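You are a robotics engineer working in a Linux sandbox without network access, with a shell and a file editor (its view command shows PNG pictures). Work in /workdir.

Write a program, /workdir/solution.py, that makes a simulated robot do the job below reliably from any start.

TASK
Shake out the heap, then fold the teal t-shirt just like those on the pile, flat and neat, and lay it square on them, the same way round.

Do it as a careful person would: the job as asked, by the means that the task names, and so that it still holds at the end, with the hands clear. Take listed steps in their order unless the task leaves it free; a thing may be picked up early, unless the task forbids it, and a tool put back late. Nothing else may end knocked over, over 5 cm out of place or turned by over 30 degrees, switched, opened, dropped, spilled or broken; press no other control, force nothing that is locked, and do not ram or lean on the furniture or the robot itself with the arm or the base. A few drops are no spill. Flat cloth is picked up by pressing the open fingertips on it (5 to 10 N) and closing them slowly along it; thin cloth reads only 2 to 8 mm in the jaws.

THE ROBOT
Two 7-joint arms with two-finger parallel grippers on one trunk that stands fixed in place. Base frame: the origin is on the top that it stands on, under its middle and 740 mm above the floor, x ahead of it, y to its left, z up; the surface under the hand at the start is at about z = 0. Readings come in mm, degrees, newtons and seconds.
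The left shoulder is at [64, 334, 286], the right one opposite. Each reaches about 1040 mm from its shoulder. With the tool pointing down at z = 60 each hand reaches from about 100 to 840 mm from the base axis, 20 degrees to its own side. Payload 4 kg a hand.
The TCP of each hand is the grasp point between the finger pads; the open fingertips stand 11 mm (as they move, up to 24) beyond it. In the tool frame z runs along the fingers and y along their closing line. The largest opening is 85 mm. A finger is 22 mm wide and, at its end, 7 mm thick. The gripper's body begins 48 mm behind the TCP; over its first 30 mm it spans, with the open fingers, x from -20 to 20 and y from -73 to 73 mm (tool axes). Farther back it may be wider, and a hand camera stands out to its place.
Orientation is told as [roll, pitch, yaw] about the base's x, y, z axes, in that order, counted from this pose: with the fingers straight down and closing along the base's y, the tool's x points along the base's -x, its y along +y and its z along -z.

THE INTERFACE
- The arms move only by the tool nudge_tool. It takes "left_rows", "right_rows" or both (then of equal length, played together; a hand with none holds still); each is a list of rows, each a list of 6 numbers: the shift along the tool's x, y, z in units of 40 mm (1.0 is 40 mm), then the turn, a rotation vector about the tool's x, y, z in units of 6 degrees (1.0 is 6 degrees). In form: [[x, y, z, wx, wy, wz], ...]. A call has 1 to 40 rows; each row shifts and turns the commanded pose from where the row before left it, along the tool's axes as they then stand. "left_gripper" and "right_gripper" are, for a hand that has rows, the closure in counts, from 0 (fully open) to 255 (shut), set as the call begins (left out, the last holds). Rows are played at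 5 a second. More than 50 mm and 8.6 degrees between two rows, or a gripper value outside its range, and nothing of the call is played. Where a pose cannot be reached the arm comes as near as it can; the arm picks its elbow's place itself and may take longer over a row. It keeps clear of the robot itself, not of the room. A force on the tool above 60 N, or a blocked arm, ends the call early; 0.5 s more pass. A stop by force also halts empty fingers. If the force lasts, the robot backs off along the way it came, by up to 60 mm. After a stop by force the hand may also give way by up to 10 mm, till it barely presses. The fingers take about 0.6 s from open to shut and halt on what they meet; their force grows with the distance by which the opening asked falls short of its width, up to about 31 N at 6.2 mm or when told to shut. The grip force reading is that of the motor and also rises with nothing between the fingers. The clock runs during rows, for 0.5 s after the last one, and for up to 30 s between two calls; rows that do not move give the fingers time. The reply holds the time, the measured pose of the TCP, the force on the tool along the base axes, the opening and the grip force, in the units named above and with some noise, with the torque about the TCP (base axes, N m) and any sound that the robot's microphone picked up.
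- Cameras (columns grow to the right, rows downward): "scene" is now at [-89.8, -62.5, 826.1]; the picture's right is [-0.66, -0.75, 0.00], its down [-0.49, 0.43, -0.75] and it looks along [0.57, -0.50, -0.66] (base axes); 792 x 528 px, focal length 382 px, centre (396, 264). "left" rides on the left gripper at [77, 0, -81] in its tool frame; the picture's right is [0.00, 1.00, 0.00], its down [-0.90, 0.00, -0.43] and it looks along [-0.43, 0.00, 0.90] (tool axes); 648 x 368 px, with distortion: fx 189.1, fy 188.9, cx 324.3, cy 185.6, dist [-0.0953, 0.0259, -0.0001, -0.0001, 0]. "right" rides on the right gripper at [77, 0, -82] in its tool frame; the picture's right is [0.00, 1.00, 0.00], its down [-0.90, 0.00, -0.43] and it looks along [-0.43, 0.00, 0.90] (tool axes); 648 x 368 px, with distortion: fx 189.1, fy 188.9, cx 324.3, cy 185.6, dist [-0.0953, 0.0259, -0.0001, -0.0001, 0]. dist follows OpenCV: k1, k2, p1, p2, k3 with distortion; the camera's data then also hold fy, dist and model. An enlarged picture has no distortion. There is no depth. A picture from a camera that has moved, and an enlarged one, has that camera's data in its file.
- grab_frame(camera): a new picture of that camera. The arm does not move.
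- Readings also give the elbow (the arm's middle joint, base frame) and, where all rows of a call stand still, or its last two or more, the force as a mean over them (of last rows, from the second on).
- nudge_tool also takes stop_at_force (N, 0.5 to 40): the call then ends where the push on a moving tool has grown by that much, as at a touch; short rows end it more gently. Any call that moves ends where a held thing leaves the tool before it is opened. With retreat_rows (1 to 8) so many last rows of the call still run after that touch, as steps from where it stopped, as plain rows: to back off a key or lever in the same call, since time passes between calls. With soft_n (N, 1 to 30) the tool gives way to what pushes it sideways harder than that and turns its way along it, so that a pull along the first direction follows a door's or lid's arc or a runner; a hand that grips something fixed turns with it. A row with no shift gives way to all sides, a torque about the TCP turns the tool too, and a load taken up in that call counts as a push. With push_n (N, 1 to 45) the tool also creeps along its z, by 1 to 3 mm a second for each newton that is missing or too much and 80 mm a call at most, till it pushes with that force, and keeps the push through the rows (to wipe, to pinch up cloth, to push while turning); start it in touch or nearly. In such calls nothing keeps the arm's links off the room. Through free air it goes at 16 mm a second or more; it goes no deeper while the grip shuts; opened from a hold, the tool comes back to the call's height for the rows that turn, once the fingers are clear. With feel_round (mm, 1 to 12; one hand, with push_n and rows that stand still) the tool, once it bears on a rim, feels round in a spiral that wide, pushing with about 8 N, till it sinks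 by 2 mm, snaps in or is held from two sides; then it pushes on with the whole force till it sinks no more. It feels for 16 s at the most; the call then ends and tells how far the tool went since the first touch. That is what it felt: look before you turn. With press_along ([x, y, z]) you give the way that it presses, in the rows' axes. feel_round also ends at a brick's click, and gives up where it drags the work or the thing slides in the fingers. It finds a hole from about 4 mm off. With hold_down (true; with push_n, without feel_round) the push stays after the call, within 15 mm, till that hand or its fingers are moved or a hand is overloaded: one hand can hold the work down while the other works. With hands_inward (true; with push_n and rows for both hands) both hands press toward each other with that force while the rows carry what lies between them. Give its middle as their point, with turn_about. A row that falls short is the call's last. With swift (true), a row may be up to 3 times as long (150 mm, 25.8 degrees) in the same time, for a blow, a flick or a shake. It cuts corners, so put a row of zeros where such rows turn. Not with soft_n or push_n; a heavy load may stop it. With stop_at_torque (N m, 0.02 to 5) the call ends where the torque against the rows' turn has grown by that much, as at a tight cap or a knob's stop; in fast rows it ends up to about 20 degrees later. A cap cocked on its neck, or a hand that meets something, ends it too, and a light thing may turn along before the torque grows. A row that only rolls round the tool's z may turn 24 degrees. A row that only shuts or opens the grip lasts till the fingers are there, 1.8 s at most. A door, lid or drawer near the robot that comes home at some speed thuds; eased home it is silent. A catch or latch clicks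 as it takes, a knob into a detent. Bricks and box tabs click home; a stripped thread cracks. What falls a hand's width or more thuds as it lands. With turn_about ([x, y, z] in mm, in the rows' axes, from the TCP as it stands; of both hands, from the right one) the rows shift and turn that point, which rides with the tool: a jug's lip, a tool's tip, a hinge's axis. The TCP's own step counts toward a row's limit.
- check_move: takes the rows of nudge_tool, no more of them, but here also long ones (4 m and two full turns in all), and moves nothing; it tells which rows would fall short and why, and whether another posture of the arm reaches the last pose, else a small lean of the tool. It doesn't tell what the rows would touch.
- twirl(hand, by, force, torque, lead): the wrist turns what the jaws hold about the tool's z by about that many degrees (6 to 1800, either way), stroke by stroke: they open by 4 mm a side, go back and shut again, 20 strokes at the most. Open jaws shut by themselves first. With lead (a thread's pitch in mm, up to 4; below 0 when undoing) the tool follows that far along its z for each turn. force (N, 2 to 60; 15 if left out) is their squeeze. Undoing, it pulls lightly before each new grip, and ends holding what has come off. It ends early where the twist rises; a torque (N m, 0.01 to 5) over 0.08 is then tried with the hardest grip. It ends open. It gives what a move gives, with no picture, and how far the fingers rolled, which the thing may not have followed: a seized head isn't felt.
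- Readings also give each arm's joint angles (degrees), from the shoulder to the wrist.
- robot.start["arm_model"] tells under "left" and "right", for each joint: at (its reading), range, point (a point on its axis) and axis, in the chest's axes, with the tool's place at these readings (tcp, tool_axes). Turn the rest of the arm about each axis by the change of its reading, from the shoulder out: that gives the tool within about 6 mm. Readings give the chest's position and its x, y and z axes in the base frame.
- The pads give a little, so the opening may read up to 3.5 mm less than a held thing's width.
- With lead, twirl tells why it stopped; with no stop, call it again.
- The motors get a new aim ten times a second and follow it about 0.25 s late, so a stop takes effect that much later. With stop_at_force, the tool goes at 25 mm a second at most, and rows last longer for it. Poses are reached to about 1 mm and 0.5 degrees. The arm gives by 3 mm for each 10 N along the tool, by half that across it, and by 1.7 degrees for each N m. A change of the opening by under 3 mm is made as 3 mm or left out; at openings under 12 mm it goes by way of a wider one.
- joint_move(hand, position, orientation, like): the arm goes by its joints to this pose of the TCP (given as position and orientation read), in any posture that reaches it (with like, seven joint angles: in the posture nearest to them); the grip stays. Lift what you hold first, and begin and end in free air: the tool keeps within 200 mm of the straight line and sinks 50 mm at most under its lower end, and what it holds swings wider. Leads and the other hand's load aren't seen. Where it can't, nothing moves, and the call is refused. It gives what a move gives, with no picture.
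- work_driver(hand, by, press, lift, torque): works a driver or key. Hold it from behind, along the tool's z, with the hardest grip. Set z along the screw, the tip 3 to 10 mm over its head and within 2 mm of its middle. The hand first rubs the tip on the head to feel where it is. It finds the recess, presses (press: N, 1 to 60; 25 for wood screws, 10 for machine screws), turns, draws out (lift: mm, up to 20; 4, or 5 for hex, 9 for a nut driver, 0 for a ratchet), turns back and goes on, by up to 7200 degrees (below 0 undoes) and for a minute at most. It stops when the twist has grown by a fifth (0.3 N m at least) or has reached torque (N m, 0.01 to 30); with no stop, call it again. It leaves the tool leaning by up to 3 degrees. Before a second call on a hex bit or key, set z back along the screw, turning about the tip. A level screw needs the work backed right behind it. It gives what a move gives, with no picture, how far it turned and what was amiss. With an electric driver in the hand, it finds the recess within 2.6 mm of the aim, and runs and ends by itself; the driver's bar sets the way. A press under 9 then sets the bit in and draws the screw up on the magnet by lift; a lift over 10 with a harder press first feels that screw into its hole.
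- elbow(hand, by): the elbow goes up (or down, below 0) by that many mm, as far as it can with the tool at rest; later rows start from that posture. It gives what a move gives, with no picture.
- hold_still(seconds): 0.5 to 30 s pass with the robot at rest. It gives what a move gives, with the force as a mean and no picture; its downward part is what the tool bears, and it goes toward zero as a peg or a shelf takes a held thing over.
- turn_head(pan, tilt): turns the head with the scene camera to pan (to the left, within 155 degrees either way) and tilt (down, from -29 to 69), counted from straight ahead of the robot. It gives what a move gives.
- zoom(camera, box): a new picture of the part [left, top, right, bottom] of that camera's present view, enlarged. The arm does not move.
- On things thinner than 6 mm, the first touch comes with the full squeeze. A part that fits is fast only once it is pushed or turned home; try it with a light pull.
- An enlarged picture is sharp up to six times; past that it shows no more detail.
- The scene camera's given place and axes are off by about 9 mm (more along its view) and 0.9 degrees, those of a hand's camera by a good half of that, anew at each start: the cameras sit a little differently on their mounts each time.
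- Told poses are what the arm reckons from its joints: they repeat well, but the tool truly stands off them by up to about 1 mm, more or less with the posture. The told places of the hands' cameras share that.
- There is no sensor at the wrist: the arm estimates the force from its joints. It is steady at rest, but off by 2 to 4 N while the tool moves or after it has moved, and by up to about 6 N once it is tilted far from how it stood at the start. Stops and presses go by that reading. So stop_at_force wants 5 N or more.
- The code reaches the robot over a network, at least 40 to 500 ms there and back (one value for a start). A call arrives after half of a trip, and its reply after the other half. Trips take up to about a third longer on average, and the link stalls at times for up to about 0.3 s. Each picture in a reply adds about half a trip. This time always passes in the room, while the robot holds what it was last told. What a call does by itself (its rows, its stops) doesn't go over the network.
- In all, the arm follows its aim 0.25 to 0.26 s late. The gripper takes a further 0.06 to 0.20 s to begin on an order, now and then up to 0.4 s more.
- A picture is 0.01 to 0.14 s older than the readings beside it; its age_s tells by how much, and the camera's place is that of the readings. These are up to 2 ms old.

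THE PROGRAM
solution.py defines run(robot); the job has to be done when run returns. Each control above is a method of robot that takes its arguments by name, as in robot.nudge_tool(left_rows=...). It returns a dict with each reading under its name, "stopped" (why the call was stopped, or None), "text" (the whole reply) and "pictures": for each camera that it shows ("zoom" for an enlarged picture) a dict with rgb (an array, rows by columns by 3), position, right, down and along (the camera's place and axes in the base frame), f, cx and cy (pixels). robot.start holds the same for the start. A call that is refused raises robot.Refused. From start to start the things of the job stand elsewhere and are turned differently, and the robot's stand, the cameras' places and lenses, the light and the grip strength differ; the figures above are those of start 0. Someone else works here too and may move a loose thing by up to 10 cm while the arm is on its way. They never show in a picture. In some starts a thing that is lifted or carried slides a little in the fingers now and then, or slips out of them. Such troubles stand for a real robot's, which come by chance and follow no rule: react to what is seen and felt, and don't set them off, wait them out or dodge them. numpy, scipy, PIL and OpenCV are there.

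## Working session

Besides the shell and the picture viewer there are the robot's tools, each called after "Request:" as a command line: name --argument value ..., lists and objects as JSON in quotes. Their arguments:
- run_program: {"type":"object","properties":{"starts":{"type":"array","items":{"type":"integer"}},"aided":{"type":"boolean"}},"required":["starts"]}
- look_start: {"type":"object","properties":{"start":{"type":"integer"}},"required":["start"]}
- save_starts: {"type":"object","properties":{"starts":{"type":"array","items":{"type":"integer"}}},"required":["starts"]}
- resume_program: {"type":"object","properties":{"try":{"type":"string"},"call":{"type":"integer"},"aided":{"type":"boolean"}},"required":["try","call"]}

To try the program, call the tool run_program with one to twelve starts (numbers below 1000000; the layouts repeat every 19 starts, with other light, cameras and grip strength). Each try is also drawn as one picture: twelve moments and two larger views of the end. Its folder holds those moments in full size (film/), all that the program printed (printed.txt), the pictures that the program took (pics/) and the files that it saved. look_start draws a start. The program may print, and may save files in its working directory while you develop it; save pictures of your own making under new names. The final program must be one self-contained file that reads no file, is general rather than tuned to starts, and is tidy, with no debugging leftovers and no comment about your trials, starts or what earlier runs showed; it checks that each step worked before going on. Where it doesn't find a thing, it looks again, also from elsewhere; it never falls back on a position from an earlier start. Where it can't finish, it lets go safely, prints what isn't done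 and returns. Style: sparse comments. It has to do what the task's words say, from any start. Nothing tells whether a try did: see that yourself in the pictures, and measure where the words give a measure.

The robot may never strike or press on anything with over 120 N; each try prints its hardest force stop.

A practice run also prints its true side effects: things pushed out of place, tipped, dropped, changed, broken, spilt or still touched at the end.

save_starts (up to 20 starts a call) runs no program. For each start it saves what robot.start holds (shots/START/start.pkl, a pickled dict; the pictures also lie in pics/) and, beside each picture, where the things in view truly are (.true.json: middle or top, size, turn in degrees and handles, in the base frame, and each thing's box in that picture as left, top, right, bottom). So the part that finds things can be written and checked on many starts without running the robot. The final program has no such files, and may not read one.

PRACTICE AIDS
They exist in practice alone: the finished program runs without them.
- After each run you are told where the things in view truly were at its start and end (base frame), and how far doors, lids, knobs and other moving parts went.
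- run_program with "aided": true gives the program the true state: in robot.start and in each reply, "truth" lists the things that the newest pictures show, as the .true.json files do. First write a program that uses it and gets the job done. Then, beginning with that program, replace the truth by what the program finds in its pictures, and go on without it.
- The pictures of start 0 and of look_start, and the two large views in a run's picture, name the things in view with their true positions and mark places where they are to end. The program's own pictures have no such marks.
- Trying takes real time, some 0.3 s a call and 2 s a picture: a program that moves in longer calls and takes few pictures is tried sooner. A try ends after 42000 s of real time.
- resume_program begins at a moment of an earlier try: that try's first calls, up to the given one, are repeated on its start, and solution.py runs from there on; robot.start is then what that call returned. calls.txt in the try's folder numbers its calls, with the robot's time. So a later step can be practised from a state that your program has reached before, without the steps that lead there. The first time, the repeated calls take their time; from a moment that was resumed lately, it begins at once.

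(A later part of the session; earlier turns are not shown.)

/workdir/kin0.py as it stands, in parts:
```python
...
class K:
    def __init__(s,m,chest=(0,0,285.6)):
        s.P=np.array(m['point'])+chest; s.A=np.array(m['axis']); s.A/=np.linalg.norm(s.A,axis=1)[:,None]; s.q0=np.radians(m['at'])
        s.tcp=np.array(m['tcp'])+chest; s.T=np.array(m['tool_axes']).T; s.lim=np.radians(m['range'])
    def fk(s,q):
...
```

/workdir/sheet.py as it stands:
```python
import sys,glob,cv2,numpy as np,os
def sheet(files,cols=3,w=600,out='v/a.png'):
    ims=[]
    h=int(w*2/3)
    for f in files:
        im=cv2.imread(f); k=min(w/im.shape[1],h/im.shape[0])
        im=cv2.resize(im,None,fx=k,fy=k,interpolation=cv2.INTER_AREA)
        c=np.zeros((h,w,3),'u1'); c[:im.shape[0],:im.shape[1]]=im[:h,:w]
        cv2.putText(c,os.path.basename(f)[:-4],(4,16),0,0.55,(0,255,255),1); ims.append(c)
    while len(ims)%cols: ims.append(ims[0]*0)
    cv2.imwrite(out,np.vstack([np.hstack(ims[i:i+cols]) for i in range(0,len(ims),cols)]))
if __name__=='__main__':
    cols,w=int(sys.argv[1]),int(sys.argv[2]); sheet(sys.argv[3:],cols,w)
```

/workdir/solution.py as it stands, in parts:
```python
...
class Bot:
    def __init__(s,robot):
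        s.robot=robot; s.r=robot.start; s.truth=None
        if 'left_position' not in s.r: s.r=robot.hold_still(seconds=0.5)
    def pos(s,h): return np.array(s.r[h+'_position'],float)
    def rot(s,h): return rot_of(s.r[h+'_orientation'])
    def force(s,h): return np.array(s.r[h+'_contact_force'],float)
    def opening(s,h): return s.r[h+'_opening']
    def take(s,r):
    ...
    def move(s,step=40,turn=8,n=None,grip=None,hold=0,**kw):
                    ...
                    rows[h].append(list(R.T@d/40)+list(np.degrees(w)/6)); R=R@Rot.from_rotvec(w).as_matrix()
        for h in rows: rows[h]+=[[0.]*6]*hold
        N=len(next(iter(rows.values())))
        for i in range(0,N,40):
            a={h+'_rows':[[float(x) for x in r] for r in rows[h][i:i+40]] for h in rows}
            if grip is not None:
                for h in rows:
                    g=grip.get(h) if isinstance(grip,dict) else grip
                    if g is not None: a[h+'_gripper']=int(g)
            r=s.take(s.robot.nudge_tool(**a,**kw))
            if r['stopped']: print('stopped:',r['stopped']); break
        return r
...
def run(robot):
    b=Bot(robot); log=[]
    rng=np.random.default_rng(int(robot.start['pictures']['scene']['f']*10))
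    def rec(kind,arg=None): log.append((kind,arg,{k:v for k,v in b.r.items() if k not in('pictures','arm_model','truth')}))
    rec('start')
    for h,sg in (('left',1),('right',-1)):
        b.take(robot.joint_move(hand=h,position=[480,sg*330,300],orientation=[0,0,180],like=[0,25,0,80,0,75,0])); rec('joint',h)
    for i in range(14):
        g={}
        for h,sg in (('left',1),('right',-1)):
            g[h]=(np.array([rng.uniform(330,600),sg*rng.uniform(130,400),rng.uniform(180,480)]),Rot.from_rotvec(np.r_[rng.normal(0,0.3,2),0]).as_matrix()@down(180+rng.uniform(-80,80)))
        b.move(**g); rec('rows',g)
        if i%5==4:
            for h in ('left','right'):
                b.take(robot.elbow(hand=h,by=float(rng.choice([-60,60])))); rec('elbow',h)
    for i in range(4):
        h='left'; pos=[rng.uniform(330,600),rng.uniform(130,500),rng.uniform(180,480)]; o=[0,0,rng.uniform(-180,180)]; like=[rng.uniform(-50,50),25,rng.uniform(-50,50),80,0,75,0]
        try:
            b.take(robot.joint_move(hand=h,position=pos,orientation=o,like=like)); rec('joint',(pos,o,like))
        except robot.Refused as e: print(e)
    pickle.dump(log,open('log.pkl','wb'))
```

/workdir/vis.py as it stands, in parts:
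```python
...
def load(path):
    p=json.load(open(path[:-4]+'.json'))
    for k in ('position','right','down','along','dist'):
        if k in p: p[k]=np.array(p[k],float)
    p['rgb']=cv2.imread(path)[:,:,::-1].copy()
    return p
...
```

```bash
mkdir -p /workdir/src; cd /workdir; cat > src/a_kin.py <<'E'
import math

import cv2
import numpy as np
from scipy import ndimage, optimize
from scipy.spatial.transform import Rotation

HANDS = ("left", "right")
OTHER = {"left": "right", "right": "left"}
UP = np.array([0.0, 0.0, 1.0])
TOOL_DOWN = np.diag([-1.0, 1.0, -1.0])
POST = np.array([[0.0, 0.0, 0.0], [-160.0, 0.0, 760.0]])
HEAD = np.array([-160.0, 0.0, 830.0])
POST_FOOT = np.array([[-65.0, 0.0], [50.0, 0.0]])


class Failed(Exception):
    pass


def norm(v):
    return np.linalg.norm(v, axis=-1)


def unit(v):
    v = np.asarray(v, float)
    return v / np.maximum(norm(v), 1e-9)[..., None]


def heading(a):
    return np.stack([np.cos(a), np.sin(a)], -1)


def bearing(v):
    return np.arctan2(v[..., 1], v[..., 0])


def left_of(v):
    return np.stack([-v[..., 1], v[..., 0]], -1)


def wrap(a):
    return (a + np.pi) % (2 * np.pi) - np.pi


def at(xy, z):
    xy = np.asarray(xy, float)[..., :2]
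    return np.concatenate([xy, np.broadcast_to(z, xy.shape[:-1])[..., None]], -1)


def spin(axis, a):
    a = np.asarray(a, float)
    i, j = (axis + 1) % 3, (axis + 2) % 3
    R = np.zeros(a.shape + (3, 3))
    R[..., axis, axis] = 1
    R[..., i, i] = R[..., j, j] = np.cos(a)
    R[..., j, i] = np.sin(a)
    R[..., i, j] = -R[..., j, i]
    return R


def attitude(a):
    """Tool axes from (yaw, lean about the closing line, lean across it)."""
    a = np.asarray(a, float)
    return spin(2, a[..., 0]) @ spin(1, a[..., 1]) @ spin(0, a[..., 2]) @ TOOL_DOWN


def attitude_of(R):
    M = R @ TOOL_DOWN
    a = np.array([math.atan2(M[1, 0], M[0, 0]), -math.asin(np.clip(M[2, 0], -1, 1)), math.atan2(M[2, 1], M[2, 2])])
    return a


def rotvec(R):
    return Rotation.from_matrix(R.reshape(-1, 3, 3)).as_rotvec().reshape(R.shape[:-2] + (3,))


def rotmat(w):
    return Rotation.from_rotvec(w.reshape(-1, 3)).as_matrix().reshape(w.shape[:-1] + (3, 3))


def segment_distance(p, a, b):
    t = np.clip((p - a) @ (b - a) / ((b - a) @ (b - a)), 0, 1)
    return norm(p - a - t[..., None] * (b - a))


class Arm:
    """Kinematics of one arm; every method takes batches."""

    LINK_BALLS = [(1, 3, 0.3, 55), (1, 3, 0.55, 50), (1, 3, 0.8, 55), (1, 3, 1.0, 72),
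                  (3, 5, 0.35, 50), (3, 5, 0.7, 50), (3, 5, 1.0, 66)]
    TOOL_BALLS = [(0, 0, -230, 48), (0, 0, -165, 48), (55, 0, -160, 35), (0, 0, -105, 42), (77, 25, -88, 22),
                  (77, -25, -88, 22), (0, 42, -62, 24), (0, -42, -62, 24), (0, 0, -25, 20)]
    RADII = np.array([b[3] for b in LINK_BALLS + TOOL_BALLS], float)

    def __init__(self, model, chest):
        R, t, points, axes = np.eye(3), np.zeros(3), [], []
        for p, a, q in zip(np.array(model["point"]) + chest, unit(model["axis"]), np.radians(model["at"])):
            points.append(R @ p + t)
            axes.append(R @ a)
            back = rotmat(-q * a)
            t, R = t + R @ (p - back @ p), R @ back
        self.points = np.array(points)
        self.axis = np.abs(axes).argmax(1)
        self.sign = np.sign(np.array(axes)[range(7), self.axis])
        self.tcp = R @ (np.array(model["tcp"]) + chest) + t
        self.axes = np.round(R @ np.array(model["tool_axes"]).T)
        self.low, self.high = np.radians(model["range"]).T
        self.shoulder = np.r_[self.points[0, :2], self.points[1, 2]]
        self.upper, self.fore = np.diff(self.points[[1, 3, 5], 2])
        self.hand = self.tcp[2] - self.points[5, 2]

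    def forward(self, q):
        steps = np.diff(np.vstack([self.points, self.tcp]), axis=0)
        R = np.broadcast_to(np.eye(3), q.shape[:-1] + (3, 3))
        p = np.broadcast_to(self.points[0], q.shape[:-1] + (3,))
        joints, axes = [], []
        for i in range(7):
            joints.append(p)
            axes.append(R[..., self.axis[i]] * self.sign[i])
            R = R @ spin(self.axis[i], self.sign[i] * q[..., i])
            p = p + R @ steps[i]
        return p, R @ self.axes, np.stack(joints, -2), np.stack(axes, -2)

    def inverse(self, p, R, twist, flip=False, rounds=3):
        """Joint angles for a pose, with the third joint at twist, and by how much they miss it."""
        goal = p - self.hand * R[..., 2] - self.shoulder
        twist = np.broadcast_to(twist, goal.shape[:-1])
        aim = goal
        for _ in range(rounds):
            bend = np.arccos(np.clip((norm(aim) ** 2 - self.upper ** 2 - self.fore ** 2) / (2 * self.upper * self.fore), -1, 1))
            a, b = self.fore * np.sin(bend) * np.cos(twist), self.fore * np.sin(bend) * np.sin(twist)
            r = np.sqrt(np.maximum(aim[..., 0] ** 2 + aim[..., 1] ** 2 - b * b, 0))
            lift = np.arctan2(r, aim[..., 2]) - np.arctan2(a, self.upper + self.fore * np.cos(bend))
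            turn = wrap(bearing(aim) - np.arctan2(b, r))
            fore = spin(2, turn) @ spin(1, lift) @ spin(2, twist) @ spin(1, bend)
            M = np.swapaxes(fore, -1, -2) @ R @ self.axes.T
            side = np.where((M[..., 0, 2] < 0) != flip, -1.0, 1.0)
            q = np.stack([turn, lift, twist, bend, np.arctan2(side * M[..., 1, 2], side * M[..., 0, 2]),
                          side * np.arccos(np.clip(M[..., 2, 2], -1, 1)),
                          np.arctan2(side * M[..., 2, 1], -side * M[..., 2, 0])], -1) * self.sign
            miss = p - self.forward(q)[0]
            aim = aim + miss
        return q, norm(miss)

    def follow(self, q, p, R):
        """The joints' way along poses (..., n, 3): the robot takes the least joint motion."""
        way, misses = [], []
        for k in range(p.shape[-2]):
            for _ in range(2):
                here, axes_now, joints, axes = self.forward(q)
                E = R[..., k, :, :] @ np.swapaxes(axes_now, -1, -2)
                turn = 0.5 * np.stack([E[..., 2, 1] - E[..., 1, 2], E[..., 0, 2] - E[..., 2, 0], E[..., 1, 0] - E[..., 0, 1]], -1)
                e = np.concatenate([(p[..., k, :] - here) / 400, turn], -1)
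                J = np.concatenate([np.cross(axes, here[..., None, :] - joints) / 400, axes], -1)
                step = J @ np.linalg.solve(np.swapaxes(J, -1, -2) @ J + 1e-3 * np.eye(6), e[..., None])
                q = q + np.clip(step[..., 0], -0.5, 0.5)
            way.append(q)
            misses.append(400 * norm(e))
        return np.stack(way, -2), np.stack(misses, -1)

    def balls(self, q):
        p, R, joints, _ = self.forward(q)
        links = [joints[..., a, :] * (1 - t) + joints[..., b, :] * t for a, b, t, _ in self.LINK_BALLS]
        tool = p[..., None, :] + np.array(self.TOOL_BALLS, float)[:, :3] @ np.swapaxes(R, -1, -2)
        return np.concatenate([np.stack(links, -2), tool], -2)

    def slack(self, q):
        return np.degrees(np.minimum(q - self.low, self.high - q).min(-1))


def gap_between(a, b):
    d = norm(a[..., :, None, :] - b[..., None, :, :]) - Arm.RADII[:, None] - Arm.RADII
    return d.min((-1, -2))
E
python3 - <<'E'
exec(open('src/a_kin.py').read())
import pickle,time
np.set_printoptions(precision=1,suppress=True,linewidth=170)
s=pickle.load(open('shots/9/start.pkl','rb')); log=pickle.load(open('runs/008_start9/log.pkl','rb'))
for h in HANDS:
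    a=Arm(s['arm_model'][h],np.array(s['chest position']))
    q=np.radians([l[2][h+'_joint angles'] for l in log]); P=np.array([l[2][h+'_position'] for l in log])
    p,R,_,_=a.forward(q); print(norm(p-P).max())
    q2,m=a.inverse(p,R,q[:,2]*a.sign[2]); print(m, np.degrees(np.abs(q2-q).max(1)))
    print(np.degrees(attitude_of(R[3])),log[3][2][h+'_orientation'])
t=time.time(); w,m=a.follow(np.tile(q[1],(200,1)),np.tile(np.linspace(p[1],p[3],30),(200,1,1)),np.tile(R[1],(200,30,1,1))); print(time.time()-t,m[0])
t=time.time(); a.balls(w); print(time.time()-t)
E
```

```text
1.3177504952238401
[0.  0.  0.  0.  0.  0.  0.  0.  0.  0.  0.  0.  0.  0.  0.  0.  0.  0.  0.  0.1 0.1 0.  0.1 0.  0. ] [  0.    0.    0.    0.    0.    0.    0.    0.    0.    0.    0.    0.    0.    0.    0.    0.    0.    0.    0.    0.    0.  288.2 306.5   0.   66.4]
[-124.    -4.7   -7.3] [-7.2, -4.6, -124.0]
1.2331055079934632
[0. 0. 0. 0. 0. 0. 0. 0. 0. 0. 0. 0. 0. 0. 0. 0. 0. 0. 0. 0. 0. 0. 0. 0. 0.] [0. 0. 0. 0. 0. 0. 0. 0. 0. 0. 0. 0. 0. 0. 0. 0. 0. 0. 0. 0. 0. 0. 0. 0. 0.]
[111.7  -6.   19. ] [19.2, -5.9, 111.6]
0.028338909149169922 [0.  0.3 0.3 0.3 0.3 0.3 0.3 0.3 0.3 0.3 0.3 0.2 0.2 0.2 0.2 0.2 0.2 0.2 0.2 0.2 0.2 0.2 0.2 0.2 0.2 0.2 0.2 0.2 0.2 0.2]
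0.015112161636352539
```

```bash
cd /workdir; cat > src/b_move.py <<'E'


class Room:
    """The table top, the walls along it and the pile on it."""

    def __init__(self, middle, axes, half, walls):
        self.middle, self.axes, self.half, self.walls = middle, axes, half, walls
        self.pile = None

    def inside(self, xy):
        return (self.half - np.abs((xy[..., :2] - self.middle) @ self.axes.T)).min(-1)

    def from_wall(self, xy):
        d = np.full(xy.shape[:-1], 1e3)
        for normal, offset in self.walls:
            d = np.minimum(d, offset - xy[..., :2] @ normal)
        return d

    def from_pile(self, xy):
        if self.pile is None:
            return np.full(xy.shape[:-1], 1e3)
        d = np.abs(self.pile.local(xy[..., :2])) - self.pile.size / 2
        return norm(np.maximum(d, 0)) + np.minimum(d.max(-1), 0)


FINGER_TIP = 24.0
FINGER_HALF = 11.0


def tcp_for(tip, R):
    """TCP that puts the shut fingertips at tip, whose z is that of their lowest corner."""
    return tip - FINGER_TIP * R[..., 2] + FINGER_HALF * np.abs(R[..., 2, 0])[..., None] * UP


def tip_of(p, R):
    return p + FINGER_TIP * R[..., 2] - FINGER_HALF * np.abs(R[..., 2, 0])[..., None] * UP


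class Key:
    """A point of a stroke. Ranges are in degrees; turn counts from the key before, None keeps the lean."""

    def __init__(self, tip, turn=0, lean=None, roll=None):
        self.tip = np.asarray(tip, float)
        self.ranges = [None if r is None else np.radians(r if isinstance(r, tuple) else (r, r)) for r in (turn, lean, roll)]


class Stroke:
    """Fingertip points with their attitudes, and the joints' way through them."""

    def __init__(self, tips, angles, way, cost, fault):
        self.tips, self.angles, self.way, self.cost, self.fault = tips, angles, way, cost, fault


def spread_out(values, counts):
    """Values (..., k, d) at the keys, in counts[i] even steps from key i to key i + 1."""
    s = np.concatenate([[0.0]] + [i + np.arange(1, n + 1) / n for i, n in enumerate(counts)])
    i = np.minimum(s.astype(int), max(len(counts) - 1, 0))
    f = (s - i)[:, None]
    return values[..., i, :] * (1 - f) + values[..., np.minimum(i + 1, len(counts)), :] * f


class Planner:
    def __init__(self, start):
        chest = np.array(start["chest position"], float)
        self.arms = {h: Arm(start["arm_model"][h], chest) for h in HANDS}
        self.room = None
        self.rng = np.random.default_rng(0)

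    def clearance(self, hand, balls):
        r = Arm.RADII
        free = [(segment_distance(balls, *POST) - r - 45).min(-1), (norm(balls - HEAD) - r - 130).min(-1)]
        for h, arm in self.arms.items():
            first = 4 if h == hand else 0
            free.append((segment_distance(balls, at(arm.shoulder, 0), arm.shoulder) - r - 62)[..., first:].min(-1))
        own = norm(balls[..., 7:, None, :] - balls[..., None, :3, :]) - r[7:, None] - r[:3]
        free.append(own.min((-1, -2)))
        if self.room:
            floor = np.where(self.room.from_pile(balls) < r, 45.0, 0.0)
            above = np.maximum(balls[..., 2] - floor, -self.room.inside(balls)) - r
            free += [above[..., :-1].min(-1), (self.room.from_wall(balls) - r - 12).min(-1)]
        return np.min(free, 0)

    def judge(self, hand, way, miss, others=None):
        """Fault (0 if the way can be gone) and discomfort of joint ways (..., n, 7)."""
        arm = self.arms[hand]
        balls = arm.balls(way)
        slack, free = arm.slack(way), self.clearance(hand, balls)
        if others is not None:
            free = np.minimum(free, gap_between(balls, others) - 10)
        straight = np.degrees(np.abs(way[..., 3]))
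        jump = np.degrees(np.abs(np.diff(way, axis=-2, prepend=way[..., :1, :])).max(-1))
        fault = (np.maximum(1.5 - slack, 0) + np.maximum(-free, 0) / 4 + np.maximum(miss - 12, 0) / 4
                 + np.maximum(14 - straight, 0) / 2 + np.maximum(jump - 40, 0) / 4).max(-1)
        tight = ((np.maximum(10 - slack, 0) / 10) ** 2 + (np.maximum(30 - free, 0) / 30) ** 2
                 + (np.maximum(32 - straight, 0) / 20) ** 2).max(-1)
        return fault, tight

    def stroke(self, hand, keys, begin=None, counts=None, others=None, rounds=4, size=160):
        """Best attitudes for the keys. With begin (joints, attitude) the first key is where the hand is."""
        arm = self.arms[hand]
        tips = np.array([k.tip for k in keys])
        if counts is None:
            counts = step_counts(tips)
        free = [(i, j) for i, k in enumerate(keys) for j, r in enumerate(k.ranges) if r is not None and not (begin and i == 0)]
        best, x, flips = None, self.rng.uniform(0, 1, (size, len(free) + 1)), self.rng.random((size, 2)) < (0.5, 0.15)
        x[: size // 3] = 0.5 + (x[: size // 3] - 0.5) * 0.3
        for turn in range(rounds):
            angles = np.zeros((size, len(keys), 3))
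            sign = np.where(flips[:, 0] & (begin is None), -1.0, 1.0)
            for i, k in enumerate(keys):
                angles[:, i] = angles[:, i - 1] if i else (begin[1] if begin else 0.0)
                for j, r in enumerate(k.ranges):
                    if (i, j) in free:
                        value = r[0] + (r[1] - r[0]) * x[:, free.index((i, j))]
                        angles[:, i, j] = sign * value if j else angles[:, i, 0] + value + (np.pi * (sign < 0) if i == 0 else 0)
            R = attitude(spread_out(angles, counts))
            p = tcp_for(spread_out(tips, counts), R)
            twist = (x[:, -1] - 0.5) * np.radians(140)
            if begin:
                q, short = np.tile(begin[0], (size, 1)), 0.0
            else:
                q, short = arm.inverse(p[:, 0], R[:, 0], twist, flips[:, 1])
            way, miss = arm.follow(q, p, R)
            skip = 1 if begin and way.shape[1] > 1 else 0
            fault, tight = self.judge(hand, way[:, skip:], miss[:, skip:], others if others is None or others.ndim < 3 else others[skip:])
            fault = fault + np.maximum(short - 2, 0) / 4
            cost = (10 * fault + 3 * (fault > 0) + tight + (angles[..., 1:] ** 2).sum(-1).mean(-1)
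                    + 0.15 * np.abs(np.diff(angles, axis=1)).sum((-1, -2)) + 0.3 * (way[..., 2] ** 2).max(-1) + 0.1 * (way[..., 4] ** 2).max(-1))
            order = np.argsort(cost)[: size // 10]
            i = order[0]
            if best is None or cost[i] < best.cost:
                best = Stroke(tips, angles[i], way[i], cost[i], fault[i])
            pick = self.rng.choice(order, size)
            x, flips = np.clip(x[pick] + self.rng.normal(0, 0.16 * 0.6 ** turn, x.shape), 0, 1), flips[pick]
        return best

    def route(self, hand, q, goal, others, floor):
        """Tool poses that lead from joints q to those of goal through free air, and the joints' way."""
        arm, best = self.arms[hand], None
        ends = arm.forward(np.stack([q, goal]))[0]
        for size, spread in ((1, 0.0), (60, 0.35), (150, 0.8)):
            via = (q + goal) / 2 + self.rng.normal(0, spread, (size, 7)) * (1, 0.7, 0.6, 0.8, 0.6, 0.8, 0.5)
            via = np.clip(via, arm.low + 0.1, arm.high - 0.1)
            s = np.linspace(0, 1, 41)[:, None]
            joints = q + s * (goal - q) + np.sin(np.pi * s) * (via - (q + goal) / 2)[:, None]
            p, R = arm.forward(joints)[:2]
            way, miss = arm.follow(joints[:, 0], p, R)
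            fault, tight = self.judge(hand, way[:, 3:], miss[:, 3:], others)
            lowest = np.minimum(floor, np.min([e[2] + 0.7 * norm(p - e) for e in ends], 0) - 3)
            fault = fault + np.maximum(lowest - p[..., 2], 0).max(-1) / 4
            cost = 10 * fault + 3 * (fault > 0) + tight + 0.3 * norm(np.diff(way, axis=1)).sum(-1) + 0.5 * norm(way[:, -1] - goal)
            i = cost.argmin()
            if best is None or cost[i] < best[0]:
                best = cost[i], fault[i], p[i], R[i], way[i]
            if best[1] == 0 and tight[i] < 1:
                break
        return best[1:]


def step_counts(*tip_lists):
    return np.max([np.ceil(norm(np.diff(t, axis=0)) / 45).astype(int).clip(3) for t in tip_lists], 0)


class Rig:
    """The robot, with the poses that its hands were last told."""

    def __init__(self, robot):
        self.robot = robot
        self.plan = Planner(robot.start)
        self.now = robot.start
        self.told = {h: self.pose(h) for h in HANDS}

    def pose(self, hand):
        return np.array(self.now[hand + "_position"], float), attitude(np.radians(self.now[hand + "_orientation"])[::-1])

    def joints(self, hand):
        return np.radians(self.now[hand + "_joint angles"])

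    def tip(self, hand):
        return tip_of(*self.told[hand])

    def opening(self, hand):
        return self.now[hand + "_opening"]

    def force(self, hand):
        return np.array(self.now[hand + "_contact_force"], float)

    def balls(self, hand):
        return self.plan.arms[hand].balls(self.joints(hand))

    def begin(self, hand):
        return self.joints(hand), attitude_of(self.told[hand][1])

    def call(self, name, **arguments):
        reply = getattr(self.robot, name)(**arguments)
        if "left_position" in reply:
            self.now = reply
        return reply

    def rows(self, hand, p, R):
        p, R = np.vstack([self.told[hand][0], p]), np.concatenate([self.told[hand][1][None], R])
        back = np.swapaxes(R[:-1], -1, -2)
        return np.hstack([(back @ np.diff(p, axis=0)[..., None])[..., 0] / 40, np.degrees(rotvec(back @ R[1:])) / 6])

    def play(self, poses, jaws=None, **options):
        """Plays poses (per hand, one a row). True if all were reached."""
        total = len(next(iter(poses.values()))[0])
        for i in range(0, total, 40):
            part = {h: (p[i:i + 40], R[i:i + 40]) for h, (p, R) in poses.items()}
            arguments = {h + "_rows": self.rows(h, *part[h]).round(5).tolist() for h in part}
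            if jaws is not None:
                arguments.update({h + "_gripper": int(np.clip(round(255 - jaws * 3), 0, 255)) for h in part})
            reached = not self.call("nudge_tool", **arguments, **options)["stopped"]
            for h, (p, R) in part.items():
                here, axes = self.pose(h)
                off = norm(here - p[-1]) > 8 or norm(rotvec(axes.T @ R[-1])) > 0.07
                reached = reached and not off
                self.told[h] = (p[-1], R[-1])
            if not reached:
                self.told.update({h: self.pose(h) for h in part})
                return False
        return True

    def sweep(self, ways, speed=230.0, swift=False, **options):
        """Goes through finely spaced poses, with the hands in step."""
        limit = 3 if swift else 1
        times = np.max([np.maximum(norm(np.diff(p, axis=0)) / min(speed / 5, 47 * limit),
                                   np.degrees(norm(rotvec(np.swapaxes(R[:-1], -1, -2) @ R[1:]))) / (8 * limit))
                        for p, R in ways.values()], 0)
        times = np.r_[0, np.cumsum(times + 1e-6)]
        n = int(np.ceil(times[-1]))
        s = np.interp(np.arange(1, n + 1) / n * times[-1], times, np.arange(len(times)))
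        i = np.minimum(s.astype(int), len(times) - 2)
        f = (s - i)[:, None]
        poses = {h: (p[i] * (1 - f) + p[i + 1] * f, R[i] @ rotmat(f * rotvec(np.swapaxes(R[i], -1, -2) @ R[i + 1])))
                 for h, (p, R) in ways.items()}
        return self.play(poses, **({"swift": True} if swift else {}), **options)

    def glide(self, goals, **options):
        """Leads the fingertips through points; goals holds per hand the points and their attitudes (or None)."""
        ways = {}
        for h, (tips, angles) in goals.items():
            tips, first = np.atleast_2d(tips), attitude_of(self.told[h][1])
            angles = np.tile(first, (len(tips), 1)) if angles is None else np.atleast_2d(angles)
            first[0] = angles[0, 0] + wrap(first[0] - angles[0, 0])
            counts = [10] * len(tips)
            R = attitude(spread_out(np.vstack([first, angles]), counts))
            ways[h] = tcp_for(spread_out(np.vstack([self.tip(h), tips]), counts), R), R
        return self.sweep(ways, **options)

    def rest(self, hands, rows=1, **options):
        return self.play({h: (np.tile(self.told[h][0], (rows, 1)), np.tile(self.told[h][1], (rows, 1, 1))) for h in hands}, **options)

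    def travel(self, hand, goal, floor=130.0, jaws=None):
        """Takes a hand through free air to the posture goal."""
        arm = self.plan.arms[hand]
        target, axes = arm.forward(goal)[:2]
        for _ in range(3):
            fault, p, R, _ = self.plan.route(hand, self.joints(hand), goal, self.balls(OTHER[hand]), floor)
            if fault > 0.5:
                return False
            fade = np.linspace(1, 0, len(p))[:, None]
            p = p + fade * (self.told[hand][0] - p[0])
            if self.sweep({hand: (p, R)}, jaws=jaws):
                break
        else:
            return False
        if np.degrees(np.abs(self.joints(hand) - goal).max()) > 12:
            try:
                self.call("joint_move", hand=hand, position=target.tolist(), like=np.degrees(goal).tolist(),
                          orientation=np.degrees(attitude_of(axes))[::-1].tolist())
                self.told[hand] = self.pose(hand)
            except self.robot.Refused:
                pass
        return True
E
cat > dbg.py <<'E'

import pickle, time, sys
np.set_printoptions(precision=1,suppress=True,linewidth=170)
T0=time.time()
def project0(p,P):
    d=np.asarray(P,float)-p['position']; z=d@p['along']
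    zz=np.maximum(z,1e-3)
    x=(d@p['right'])/zz; y=(d@p['down'])/zz
    return np.stack([p['cx']+p['f']*x, p['cy']+p.get('fy',p['f'])*y],-1), z
class Dbg:
    def __init__(s,rig): s.g=rig; s.truth=rig.robot.start.get('truth'); s.n=0
    def shot(s,c='scene'):
        r=s.g.robot.grab_frame(camera=c); s.truth=r.get('truth',s.truth); return r['pictures'][c]
    def aim(s,P):
        d=np.array(P,float)-[-160,0,830]
        s.g.call('turn_head',pan=float(np.degrees(np.arctan2(d[1],d[0]))),tilt=float(np.clip(np.degrees(np.arctan2(-d[2],np.hypot(d[0],d[1])-80)),-29,69)))
    def zoom(s,p,P,rad,c='scene'):
        uv,z=project0(p,P); k=p['f']*rad/z; h,w=p['rgb'].shape[:2]
        r=s.g.robot.zoom(camera=c,box=[int(max(0,uv[0]-k*1.5)),int(max(0,uv[1]-k)),int(min(w,uv[0]+k*1.5)),int(min(h,uv[1]+k))]); s.truth=r.get('truth',s.truth)
        return r['pictures']['zoom']
    def say(s,t,*hs):
        g=s.g
        for h in hs or HANDS: print(t,h[0],'t',g.now['time_s'],'real %.0f'%(time.time()-T0),tip_of(*g.pose(h)),'F',g.force(h),'open',g.opening(h),'q',np.degrees(g.joints(h)).round(),flush=True)
    def shirt(s):
        t=[t for t in s.truth if t['name']=='teal t-shirt'][0]
        return np.array(t['own_corners']+[t['neck']]),np.array(t['centre']),t['lies_open']
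def reach(g,h,keys,jaws=45,others=True):
    st=g.plan.stroke(h,keys,others=g.balls(OTHER[h]) if others else None)
    print('plan',h,'cost %.2f fault %.2f'%(st.cost,st.fault),np.degrees(st.angles).round().tolist())
    ok=g.travel(h,st.way[0],jaws=jaws)
    if not ok: print('travel failed')
    return st
def carry(g,goals,**kw):
    sts={}
    ks={h:[Key(g.tip(h))]+k for h,k in goals.items()}
    counts=step_counts(*[np.array([k.tip for k in K]) for K in ks.values()])
    for h,K in ks.items():
        o=OTHER[h]
        oth=g.plan.arms[o].balls(sts[o].way) if o in sts else (None if o in ks else g.balls(o))
        st=sts[h]=g.plan.stroke(h,K,begin=g.begin(h),counts=counts,others=oth)
        if st.fault>0: print('carry',h,'cost %.2f fault %.2f'%(st.cost,st.fault),np.degrees(st.angles).round().tolist())
    ok=g.glide({h:(st.tips[1:],st.angles[1:]) for h,st in sts.items()},**kw)
    if not ok: print('carry short',g.now['stopped'])
    return sts
def room16(): return Room(np.array([-235.,-30]),np.eye(2),np.array([725.,405]),[(np.array([0,-1.]),440)])
E
cat > exp.py <<'E'
def run(robot):
    g=Rig(robot); d=Dbg(g); g.plan.room=room16()
    C,mid,_=d.shirt()
    c=C[2]*0.88+0.12*mid
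    yaw=np.degrees(bearing(mid-c))
    st=reach(g,'right',[Key(at(c,140),turn=yaw,lean=(-30,30)),Key(at(c,0))])
    d.say('over','right')
    g.glide({'right':(at(c,2),None)}); d.say('down','right')
    g.rest(['right'],2,jaws=0); d.say('shut','right')
    carry(g,{'right':[Key(at(c,100)),Key([330,-40,640],turn=(-150,150),lean=(-85,85),roll=(-60,60))]}); d.say('high','right')
    d.aim([330,0,300]); p=d.shot(); print(d.shirt())
    # shake
    t=g.tip('right'); R=g.told['right'][1]
    P=np.array([t+[0,0,z] for z in (-100,0,-100,0,0,0,0)])
    g.play({'right':(tcp_for(P,np.tile(R,(len(P),1,1))),np.tile(R,(len(P),1,1)))},swift=True); d.say('shaken','right')
    p=d.shot(); print(d.shirt()); d.zoom(p,[330,-40,380],330)
    carry(g,{'right':[Key([330,-40,500]),Key([330,150,500]),Key([330,100,380],turn=(-60,60),lean=(-85,85),roll=(-60,60)),Key([330,-200,200],turn=(-60,60),lean=(-85,85),roll=(-60,60))]}); d.say('tail','right')
    p=d.shot(); print(d.shirt()); d.zoom(p,[330,50,0],250)
    g.call('hold_still',seconds=2); d.say('still','right')
E
cat src/a_kin.py src/b_move.py dbg.py exp.py > solution.py
```

```text
(no output)
```

Request:
run_program --starts '[16,35,54,73,92,111]' --aided true

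```text
start 16: the program ran to its end; ended at 26 s after 14 calls; force stops 0; side effects: team tee is still touched; picture: runs/009_start16/film.png
truly, at the start (base frame, mm): teal t-shirt middle [379.0, -56.0, 32.0], its own corners (two of the hem, then the upper outer ends) [[382.0, 23.0, 1.0], [382.0, -50.0, 1.0], [275.0, -93.0, 1.0], [460.0, -10.0, 1.0]], the middle of its top edge [346.0, -137.0, 5.0], 20% lying open
truly, at the end (base frame, mm): teal t-shirt middle [319.0, -34.0, 61.0], its own corners (two of the hem, then the upper outer ends) [[345.0, 79.0, 2.0], [346.0, -15.0, 2.0], [332.0, -213.0, 213.0], [271.0, 155.0, 3.0]], the middle of its top edge [251.0, -101.0, 31.0], 29% lying open
plan right cost 0.00 fault 0.00 [[200.0, -1.0, 0.0], [200.0, -1.0, 0.0]]
over r t 6.3 real 4 [287.4 -89.  140.4] F [-1.   0.3 -1.4] open 45.2 q [ 44.  15.  -3. 119.   0.  46. -27.]
down r t 7.8 real 10 [287.6 -88.5   1.7] F [-0.4  0.2 -1. ] open 45.2 q [ 45.  34.  -2. 128.   2.  19. -28.]
shut r t 10.2 real 41 [288.  -88.5   2.7] F [-0.7 -0.8  0.9] open 4.9 q [ 45.  34.  -2. 128.   2.  19. -29.]
high r t 13.8 real 91 [329.3 -38.1 639.2] F [-0.7  1.  -3.8] open 4.3 q [ 52.   3. -14.  43.  22. 108.  48.]
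(array([[348., -88., 204.],
       [381., -62., 359.],
       [325., -53., 651.],
       [301.,  22., 222.],
       [255., -64., 456.]]), array([328., -12., 420.]), 0.1)
shaken r t 18.6 real 147 [329.2 -38.6 639.3] F [-0.8  0.7 -3.2] open 4.3 q [ 54.   3. -12.  43.  22. 108.  48.]
(array([[352., -92., 204.],
       [393., -52., 359.],
       [326., -53., 650.],
       [302.,  19., 220.],
       [253., -69., 455.]]), array([328., -14., 419.]), 0.1)
carry right cost 63.70 fault 5.72 [[-77.0, 7.0, 31.0], [-77.0, 7.0, 31.0], [-77.0, 7.0, 31.0], [-73.0, 7.0, 23.0], [-75.0, 9.0, 8.0]]
tail r t 23.4 real 197 [ 330.1 -199.7  199.3] F [-2.5  1.  -1.3] open 4.3 q [ 23.  -2.   7. 126. -12.  48.  96.]
(array([[ 345.,   79.,    2.],
       [ 346.,  -15.,    2.],
       [ 332., -214.,  212.],
       [ 271.,  155.,    3.],
       [ 252., -101.,   30.]]), array([319., -34.,  60.]), 0.29)
still r t 26.3 real 224 [ 329.5 -199.4  200.2] F [-1.7  0.8 -0.8] open 4.3 q [ 23.  -2.   7. 126. -11.  48.  96.]

start 35: the program ran to its end; ended at 31 s after 13 calls; force stops 0; side effects: team tee is still touched; picture: runs/009_start35/film.png
truly, at the start (base frame, mm): teal t-shirt middle [379.0, -56.0, 32.0], its own corners (two of the hem, then the upper outer ends) [[382.0, 23.0, 1.0], [382.0, -50.0, 1.0], [275.0, -93.0, 1.0], [460.0, -10.0, 1.0]], the middle of its top edge [346.0, -137.0, 5.0], 20% lying open
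truly, at the end (base frame, mm): teal t-shirt middle [337.0, -83.0, 53.0], its own corners (two of the hem, then the upper outer ends) [[369.0, 126.0, 2.0], [286.0, -12.0, 40.0], [316.0, -194.0, 207.0], [341.0, 71.0, 9.0]], the middle of its top edge [423.0, -157.0, 29.0], 33% lying open
plan right cost 0.00 fault 0.00 [[200.0, -1.0, 0.0], [200.0, -1.0, 0.0]]
over r t 5.0 real 4 [287.2 -88.9 139.9] F [ 1.1 -0.1 -0.1] open 45.1 q [ 37.  16. -11. 119.   3.  47. -30.]
down r t 6.5 real 8 [287.  -89.    1.9] F [ 0.4  0.2 -0.4] open 45.1 q [ 42.  34.  -6. 127.   9.  19. -35.]
shut r t 12.4 real 80 [287.3 -89.4   2.8] F [0.2 0.3 1.8] open 5.9 q [ 42.  34.  -5. 128.   9.  19. -36.]
high r t 16.2 real 126 [329.3 -40.3 639.6] F [ 0.8 -0.7 -2.6] open 5.9 q [ 22.   3.  -4.  44. -26. 108. -65.]
(array([[365., -15., 188.],
       [270., -61., 347.],
       [316., -38., 649.],
       [345., -79., 213.],
       [413., -11., 448.]]), array([347., -58., 409.]), 0.1)
shaken r t 21.7 real 177 [329.7 -40.1 640.7] F [ 0.5 -0.5 -2. ] open 5.9 q [ 21.   3.  -5.  44. -27. 108. -65.]
(array([[374., -25., 187.],
       [269., -40., 347.],
       [316., -38., 650.],
       [340., -76., 212.],
       [412., -10., 448.]]), array([345., -56., 409.]), 0.09)
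carry right cost 48.58 fault 4.27 [[157.0, -7.0, -33.0], [157.0, -7.0, -33.0], [157.0, -7.0, -33.0], [159.0, 7.0, -14.0], [155.0, 8.0, -7.0]]
tail r t 27.8 real 234 [ 329.8 -200.   200.7] F [ 0.1 -0.1 -1. ] open 5.9 q [ 25.  -3.  -2. 127.   2.  45. -52.]
(array([[ 369.,  126.,    2.],
       [ 286.,  -12.,   40.],
       [ 316., -194.,  207.],
       [ 341.,   71.,    9.],
       [ 423., -157.,   29.]]), array([337., -83.,  53.]), 0.33)
still r t 31.2 real 266 [ 329.8 -200.   200.8] F [ 0.  -0.1 -1. ] open 5.9 q [ 25.  -3.  -2. 127.   2.  45. -52.]

start 54: the program ran to its end; ended at 28 s after 14 calls; force stops 0; side effects: team tee is still touched; picture: runs/009_start54/film.png
truly, at the start (base frame, mm): teal t-shirt middle [379.0, -56.0, 32.0], its own corners (two of the hem, then the upper outer ends) [[382.0, 23.0, 1.0], [382.0, -50.0, 1.0], [275.0, -93.0, 1.0], [460.0, -10.0, 1.0]], the middle of its top edge [346.0, -137.0, 5.0], 20% lying open
truly, at the end (base frame, mm): teal t-shirt middle [332.0, -83.0, 53.0], its own corners (two of the hem, then the upper outer ends) [[388.0, 130.0, 2.0], [250.0, -37.0, 6.0], [325.0, -184.0, 202.0], [324.0, 80.0, 3.0]], the middle of its top edge [401.0, -165.0, 21.0], 32% lying open
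plan right cost 0.00 fault 0.00 [[200.0, -1.0, 0.0], [200.0, -1.0, 0.0]]
over r t 6.5 real 5 [287.4 -88.7 139.7] F [0.4 1.4 0.2] open 45.1 q [ 45.  15.  -2. 119.   0.  47. -27.]
down r t 7.7 real 9 [287.4 -88.5   2.2] F [2.3 1.9 1.1] open 45.1 q [ 46.  34.  -1. 127.   2.  19. -29.]
shut r t 10.2 real 39 [287.9 -88.    3. ] F [2.1 1.  2.7] open 4.4 q [ 46.  34.  -1. 127.   2.  19. -29.]
high r t 14.2 real 95 [329.3 -41.9 640.6] F [-0.2 -0.9  0.5] open 4.1 q [  33.    2.    4.   44.  -21.  107. -109.]
(array([[406., -44., 196.],
       [267., -86., 353.],
       [324., -27., 650.],
       [320., -91., 213.],
       [418., -66., 448.]]), array([333., -67., 412.]), 0.1)
shaken r t 19.4 real 153 [329.5 -41.6 640.8] F [ 1.3 -0.5 -1.3] open 4.1 q [  36.    2.    6.   44.  -21.  107. -109.]
(array([[402., -68., 194.],
       [262., -58., 353.],
       [324., -27., 650.],
       [315., -75., 212.],
       [415., -80., 447.]]), array([333., -62., 411.]), 0.1)
carry right cost 46.25 fault 4.05 [[116.0, -23.0, -23.0], [116.0, -23.0, -23.0], [116.0, -23.0, -23.0], [111.0, -13.0, -4.0], [113.0, -8.0, -11.0]]
tail r t 24.6 real 214 [ 330.1 -199.9  200.2] F [ 1.2 -0.1  1.2] open 4.1 q [ 23.  -3.   8. 128. -13.  46. -75.]
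(array([[ 388.,  130.,    2.],
       [ 250.,  -37.,    6.],
       [ 325., -184.,  202.],
       [ 324.,   80.,    3.],
       [ 401., -165.,   20.]]), array([332., -83.,  53.]), 0.32)
still r t 27.8 real 250 [ 330.  -199.9  200.1] F [1.3 0.  1.3] open 4.1 q [ 23.  -3.   8. 128. -13.  46. -75.]

start 73: the program ran to its end; ended at 31 s after 13 calls; force stops 0; side effects: team tee is still touched; picture: runs/009_start73/film.png
truly, at the start (base frame, mm): teal t-shirt middle [379.0, -56.0, 32.0], its own corners (two of the hem, then the upper outer ends) [[382.0, 23.0, 1.0], [382.0, -50.0, 1.0], [275.0, -93.0, 1.0], [460.0, -10.0, 1.0]], the middle of its top edge [346.0, -137.0, 5.0], 20% lying open
truly, at the end (base frame, mm): teal t-shirt middle [336.0, -90.0, 49.0], its own corners (two of the hem, then the upper outer ends) [[437.0, 120.0, 12.0], [244.0, -36.0, 20.0], [325.0, -188.0, 213.0], [327.0, 74.0, 1.0]], the middle of its top edge [390.0, -178.0, 9.0], 33% lying open
plan right cost 0.00 fault 0.00 [[200.0, -1.0, 0.0], [200.0, -1.0, 0.0]]
over r t 5.1 real 4 [287.2 -88.6 140. ] F [ 2.7 -0.3  1.6] open 45.2 q [ 38.  15. -10. 119.   3.  46. -30.]
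down r t 6.5 real 8 [287.3 -89.5   1.8] F [2.1 0.7 1.1] open 45.2 q [ 42.  34.  -5. 128.   9.  19. -35.]
shut r t 12.5 real 83 [287.2 -89.4   2.7] F [2.5 0.  3. ] open 6.8 q [ 42.  34.  -5. 128.   9.  19. -35.]
high r t 16.2 real 134 [329.3 -40.4 639.8] F [ 2.4  0.8 -1.1] open 4.4 q [ 26.   4.  -3.  40. -23. 110. -97.]
(array([[ 311.,    3.,  194.],
       [ 283.,   -3.,  350.],
       [ 320.,  -33.,  655.],
       [ 346., -114.,  211.],
       [ 403.,  -24.,  442.]]), array([338., -64., 410.]), 0.1)
shaken r t 21.7 real 186 [330.  -40.  639.6] F [ 2.1  0.4 -0.6] open 4.4 q [ 25.   4.  -4.  40. -22. 110. -97.]
(array([[ 343.,   15.,  194.],
       [ 306.,   15.,  350.],
       [ 320.,  -33.,  655.],
       [ 327., -110.,  210.],
       [ 405.,  -37.,  439.]]), array([337., -61., 409.]), 0.1)
tail r t 27.1 real 241 [ 330.2 -200.8  200.5] F [2.7 1.1 0.3] open 4.4 q [ 14.   7.  -1. 116. -11.  61. -72.]
(array([[ 437.,  120.,   12.],
       [ 244.,  -36.,   19.],
       [ 324., -189.,  213.],
       [ 327.,   74.,    1.],
       [ 390., -178.,    8.]]), array([336., -90.,  49.]), 0.33)
still r t 30.5 real 282 [ 329.9 -200.1  200.4] F [ 2.2  1.3 -0.2] open 4.4 q [ 14.   8.  -1. 116. -11.  61. -72.]

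start 92: the program ran to its end; ended at 29 s after 13 calls; force stops 0; side effects: team tee is still touched; picture: runs/009_start92/film.png
truly, at the start (base frame, mm): teal t-shirt middle [379.0, -56.0, 32.0], its own corners (two of the hem, then the upper outer ends) [[382.0, 23.0, 1.0], [382.0, -50.0, 1.0], [275.0, -93.0, 1.0], [460.0, -10.0, 1.0]], the middle of its top edge [346.0, -137.0, 5.0], 20% lying open
truly, at the end (base frame, mm): teal t-shirt middle [355.0, -68.0, 49.0], its own corners (two of the hem, then the upper outer ends) [[436.0, 136.0, 2.0], [267.0, -16.0, 20.0], [316.0, -200.0, 205.0], [339.0, 71.0, 1.0]], the middle of its top edge [444.0, -133.0, 26.0], 33% lying open
plan right cost 0.00 fault 0.00 [[200.0, -1.0, 0.0], [200.0, -1.0, 0.0]]
over r t 4.9 real 3 [287.5 -88.1 139.1] F [1.4 0.  0. ] open 45.1 q [ 40.  16.  -7. 119.   2.  46. -29.]
down r t 6.2 real 7 [287.7 -88.7   1.8] F [1.6 0.3 0.4] open 45.1 q [ 43.  34.  -4. 127.   6.  19. -32.]
shut r t 12.0 real 82 [287.8 -88.5   3.1] F [ 1.6 -0.8  3. ] open 6.5 q [ 44.  34.  -4. 127.   6.  19. -33.]
high r t 15.6 real 129 [329.2 -40.1 639.5] F [-0.7  2.8 -0.4] open 4.1 q [ 14.   4.   3.  52. -48. 110. -34.]
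(array([[332.,  41., 197.],
       [289., -81., 350.],
       [315., -42., 644.],
       [377., -63., 210.],
       [393.,  32., 449.]]), array([351., -47., 411.]), 0.11)
shaken r t 20.3 real 179 [329.5 -39.4 639.8] F [ 0.1  3.  -0.5] open 4.1 q [ 13.   4.   2.  52. -48. 110. -34.]
(array([[368.,  34., 194.],
       [300., -24., 346.],
       [315., -42., 644.],
       [381., -74., 209.],
       [387.,  24., 445.]]), array([351., -43., 410.]), 0.1)
carry right cost 121.68 fault 11.19 [[-179.0, -4.0, -44.0], [-179.0, -4.0, -44.0], [-179.0, -4.0, -44.0], [-179.0, -6.0, -24.0], [-180.0, -5.0, -23.0]]
tail r t 25.8 real 250 [ 331.1 -198.6  200.1] F [-1.4  1.8  0.1] open 3.5 q [  6.   7.   7. 122. -28.  60.  16.]
(array([[ 436.,  136.,    2.],
       [ 267.,  -16.,   20.],
       [ 316., -200.,  205.],
       [ 339.,   71.,    1.],
       [ 444., -133.,   26.]]), array([355., -68.,  49.]), 0.33)
still r t 28.6 real 277 [ 331.  -198.7  200. ] F [-1.6  1.8  0. ] open 3.5 q [  6.   7.   7. 122. -28.  60.  16.]

start 111: the program ran to its end; ended at 33 s after 14 calls; force stops 0; side effects: team tee is still touched; picture: runs/009_start111/film.png
truly, at the start (base frame, mm): teal t-shirt middle [379.0, -56.0, 32.0], its own corners (two of the hem, then the upper outer ends) [[382.0, 23.0, 1.0], [382.0, -50.0, 1.0], [275.0, -93.0, 1.0], [460.0, -10.0, 1.0]], the middle of its top edge [346.0, -137.0, 5.0], 20% lying open
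truly, at the end (base frame, mm): teal t-shirt middle [327.0, -33.0, 57.0], its own corners (two of the hem, then the upper outer ends) [[355.0, 75.0, 2.0], [356.0, -23.0, 2.0], [329.0, -214.0, 211.0], [305.0, 165.0, 3.0]], the middle of its top edge [256.0, -86.0, 32.0], 30% lying open
plan right cost 0.00 fault 0.00 [[200.0, -1.0, 0.0], [200.0, -1.0, 0.0]]
over r t 8.5 real 6 [287.7 -88.1 140.3] F [ 1.9 -1.6 -0.2] open 45.2 q [ 45.  15.  -1. 119.   0.  47. -27.]
down r t 10.1 real 12 [286.8 -88.5   0.9] F [ 1.2 -0.7  0.8] open 45.2 q [ 46.  34.  -1. 127.   1.  19. -28.]
shut r t 16.0 real 94 [287.3 -88.8   2.4] F [ 0.  -1.2  2.8] open 6.0 q [ 45.  34.  -1. 128.   1.  19. -28.]
high r t 19.7 real 162 [328.5 -42.  639.6] F [ 1.6 -2.3 -0.8] open 4.8 q [ 56.   4. -14.  43.  29. 109.  33.]
(array([[347., -93., 206.],
       [381., -64., 359.],
       [323., -57., 649.],
       [307.,  33., 225.],
       [258., -64., 455.]]), array([330., -13., 423.]), 0.11)
shaken r t 24.9 real 217 [328.4 -42.1 640. ] F [ 0.1 -1.3 -0.6] open 4.8 q [ 63.   3.  -6.  44.  27. 109.  34.]
(array([[ 356., -100.,  207.],
       [ 388.,  -61.,  359.],
       [ 322.,  -57.,  650.],
       [ 303.,   23.,  223.],
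       [ 262.,  -75.,  456.]]), array([329., -18., 422.]), 0.1)
carry right cost 65.01 fault 5.85 [[-89.0, 10.0, 32.0], [-89.0, 10.0, 32.0], [-89.0, 10.0, 32.0], [-89.0, 8.0, 14.0], [-82.0, -0.0, 7.0]]
tail r t 30.1 real 275 [ 329.1 -202.4  199.4] F [ 1.  -0.8  0.1] open 4.8 q [ 28.  -0.  -0. 124.   4.  49.  68.]
(array([[ 355.,   75.,    2.],
       [ 356.,  -23.,    2.],
       [ 329., -215.,  211.],
       [ 305.,  165.,    3.],
       [ 256.,  -86.,   31.]]), array([327., -33.,  57.]), 0.29)
still r t 33.4 real 306 [ 329.2 -200.9  199. ] F [ 1.3 -1.1  0.3] open 4.8 q [ 28.   0.  -0. 124.   4.  49.  67.]
```

```bash
cd /workdir; cat runs/009_start35/calls.txt; python3 sheet.py 3 600 $(for s in 16 35 73; do ls runs/009_start$s/pics/*zoom.png | head -1; done; for s in 16 35 73 54 92 111; do ls runs/009_start$s/pics/*zoom.png | tail -1; done)
```

```text
1 5.0 s nudge_tool
2 6.5 s nudge_tool
3 12.4 s nudge_tool
4 16.2 s nudge_tool
5 17.7 s turn_head
6 17.9 s grab_frame
7 21.7 s nudge_tool
8 21.9 s grab_frame
9 22.2 s zoom
10 27.8 s nudge_tool
11 28.0 s grab_frame
12 28.4 s zoom
13 31.2 s hold_still
```

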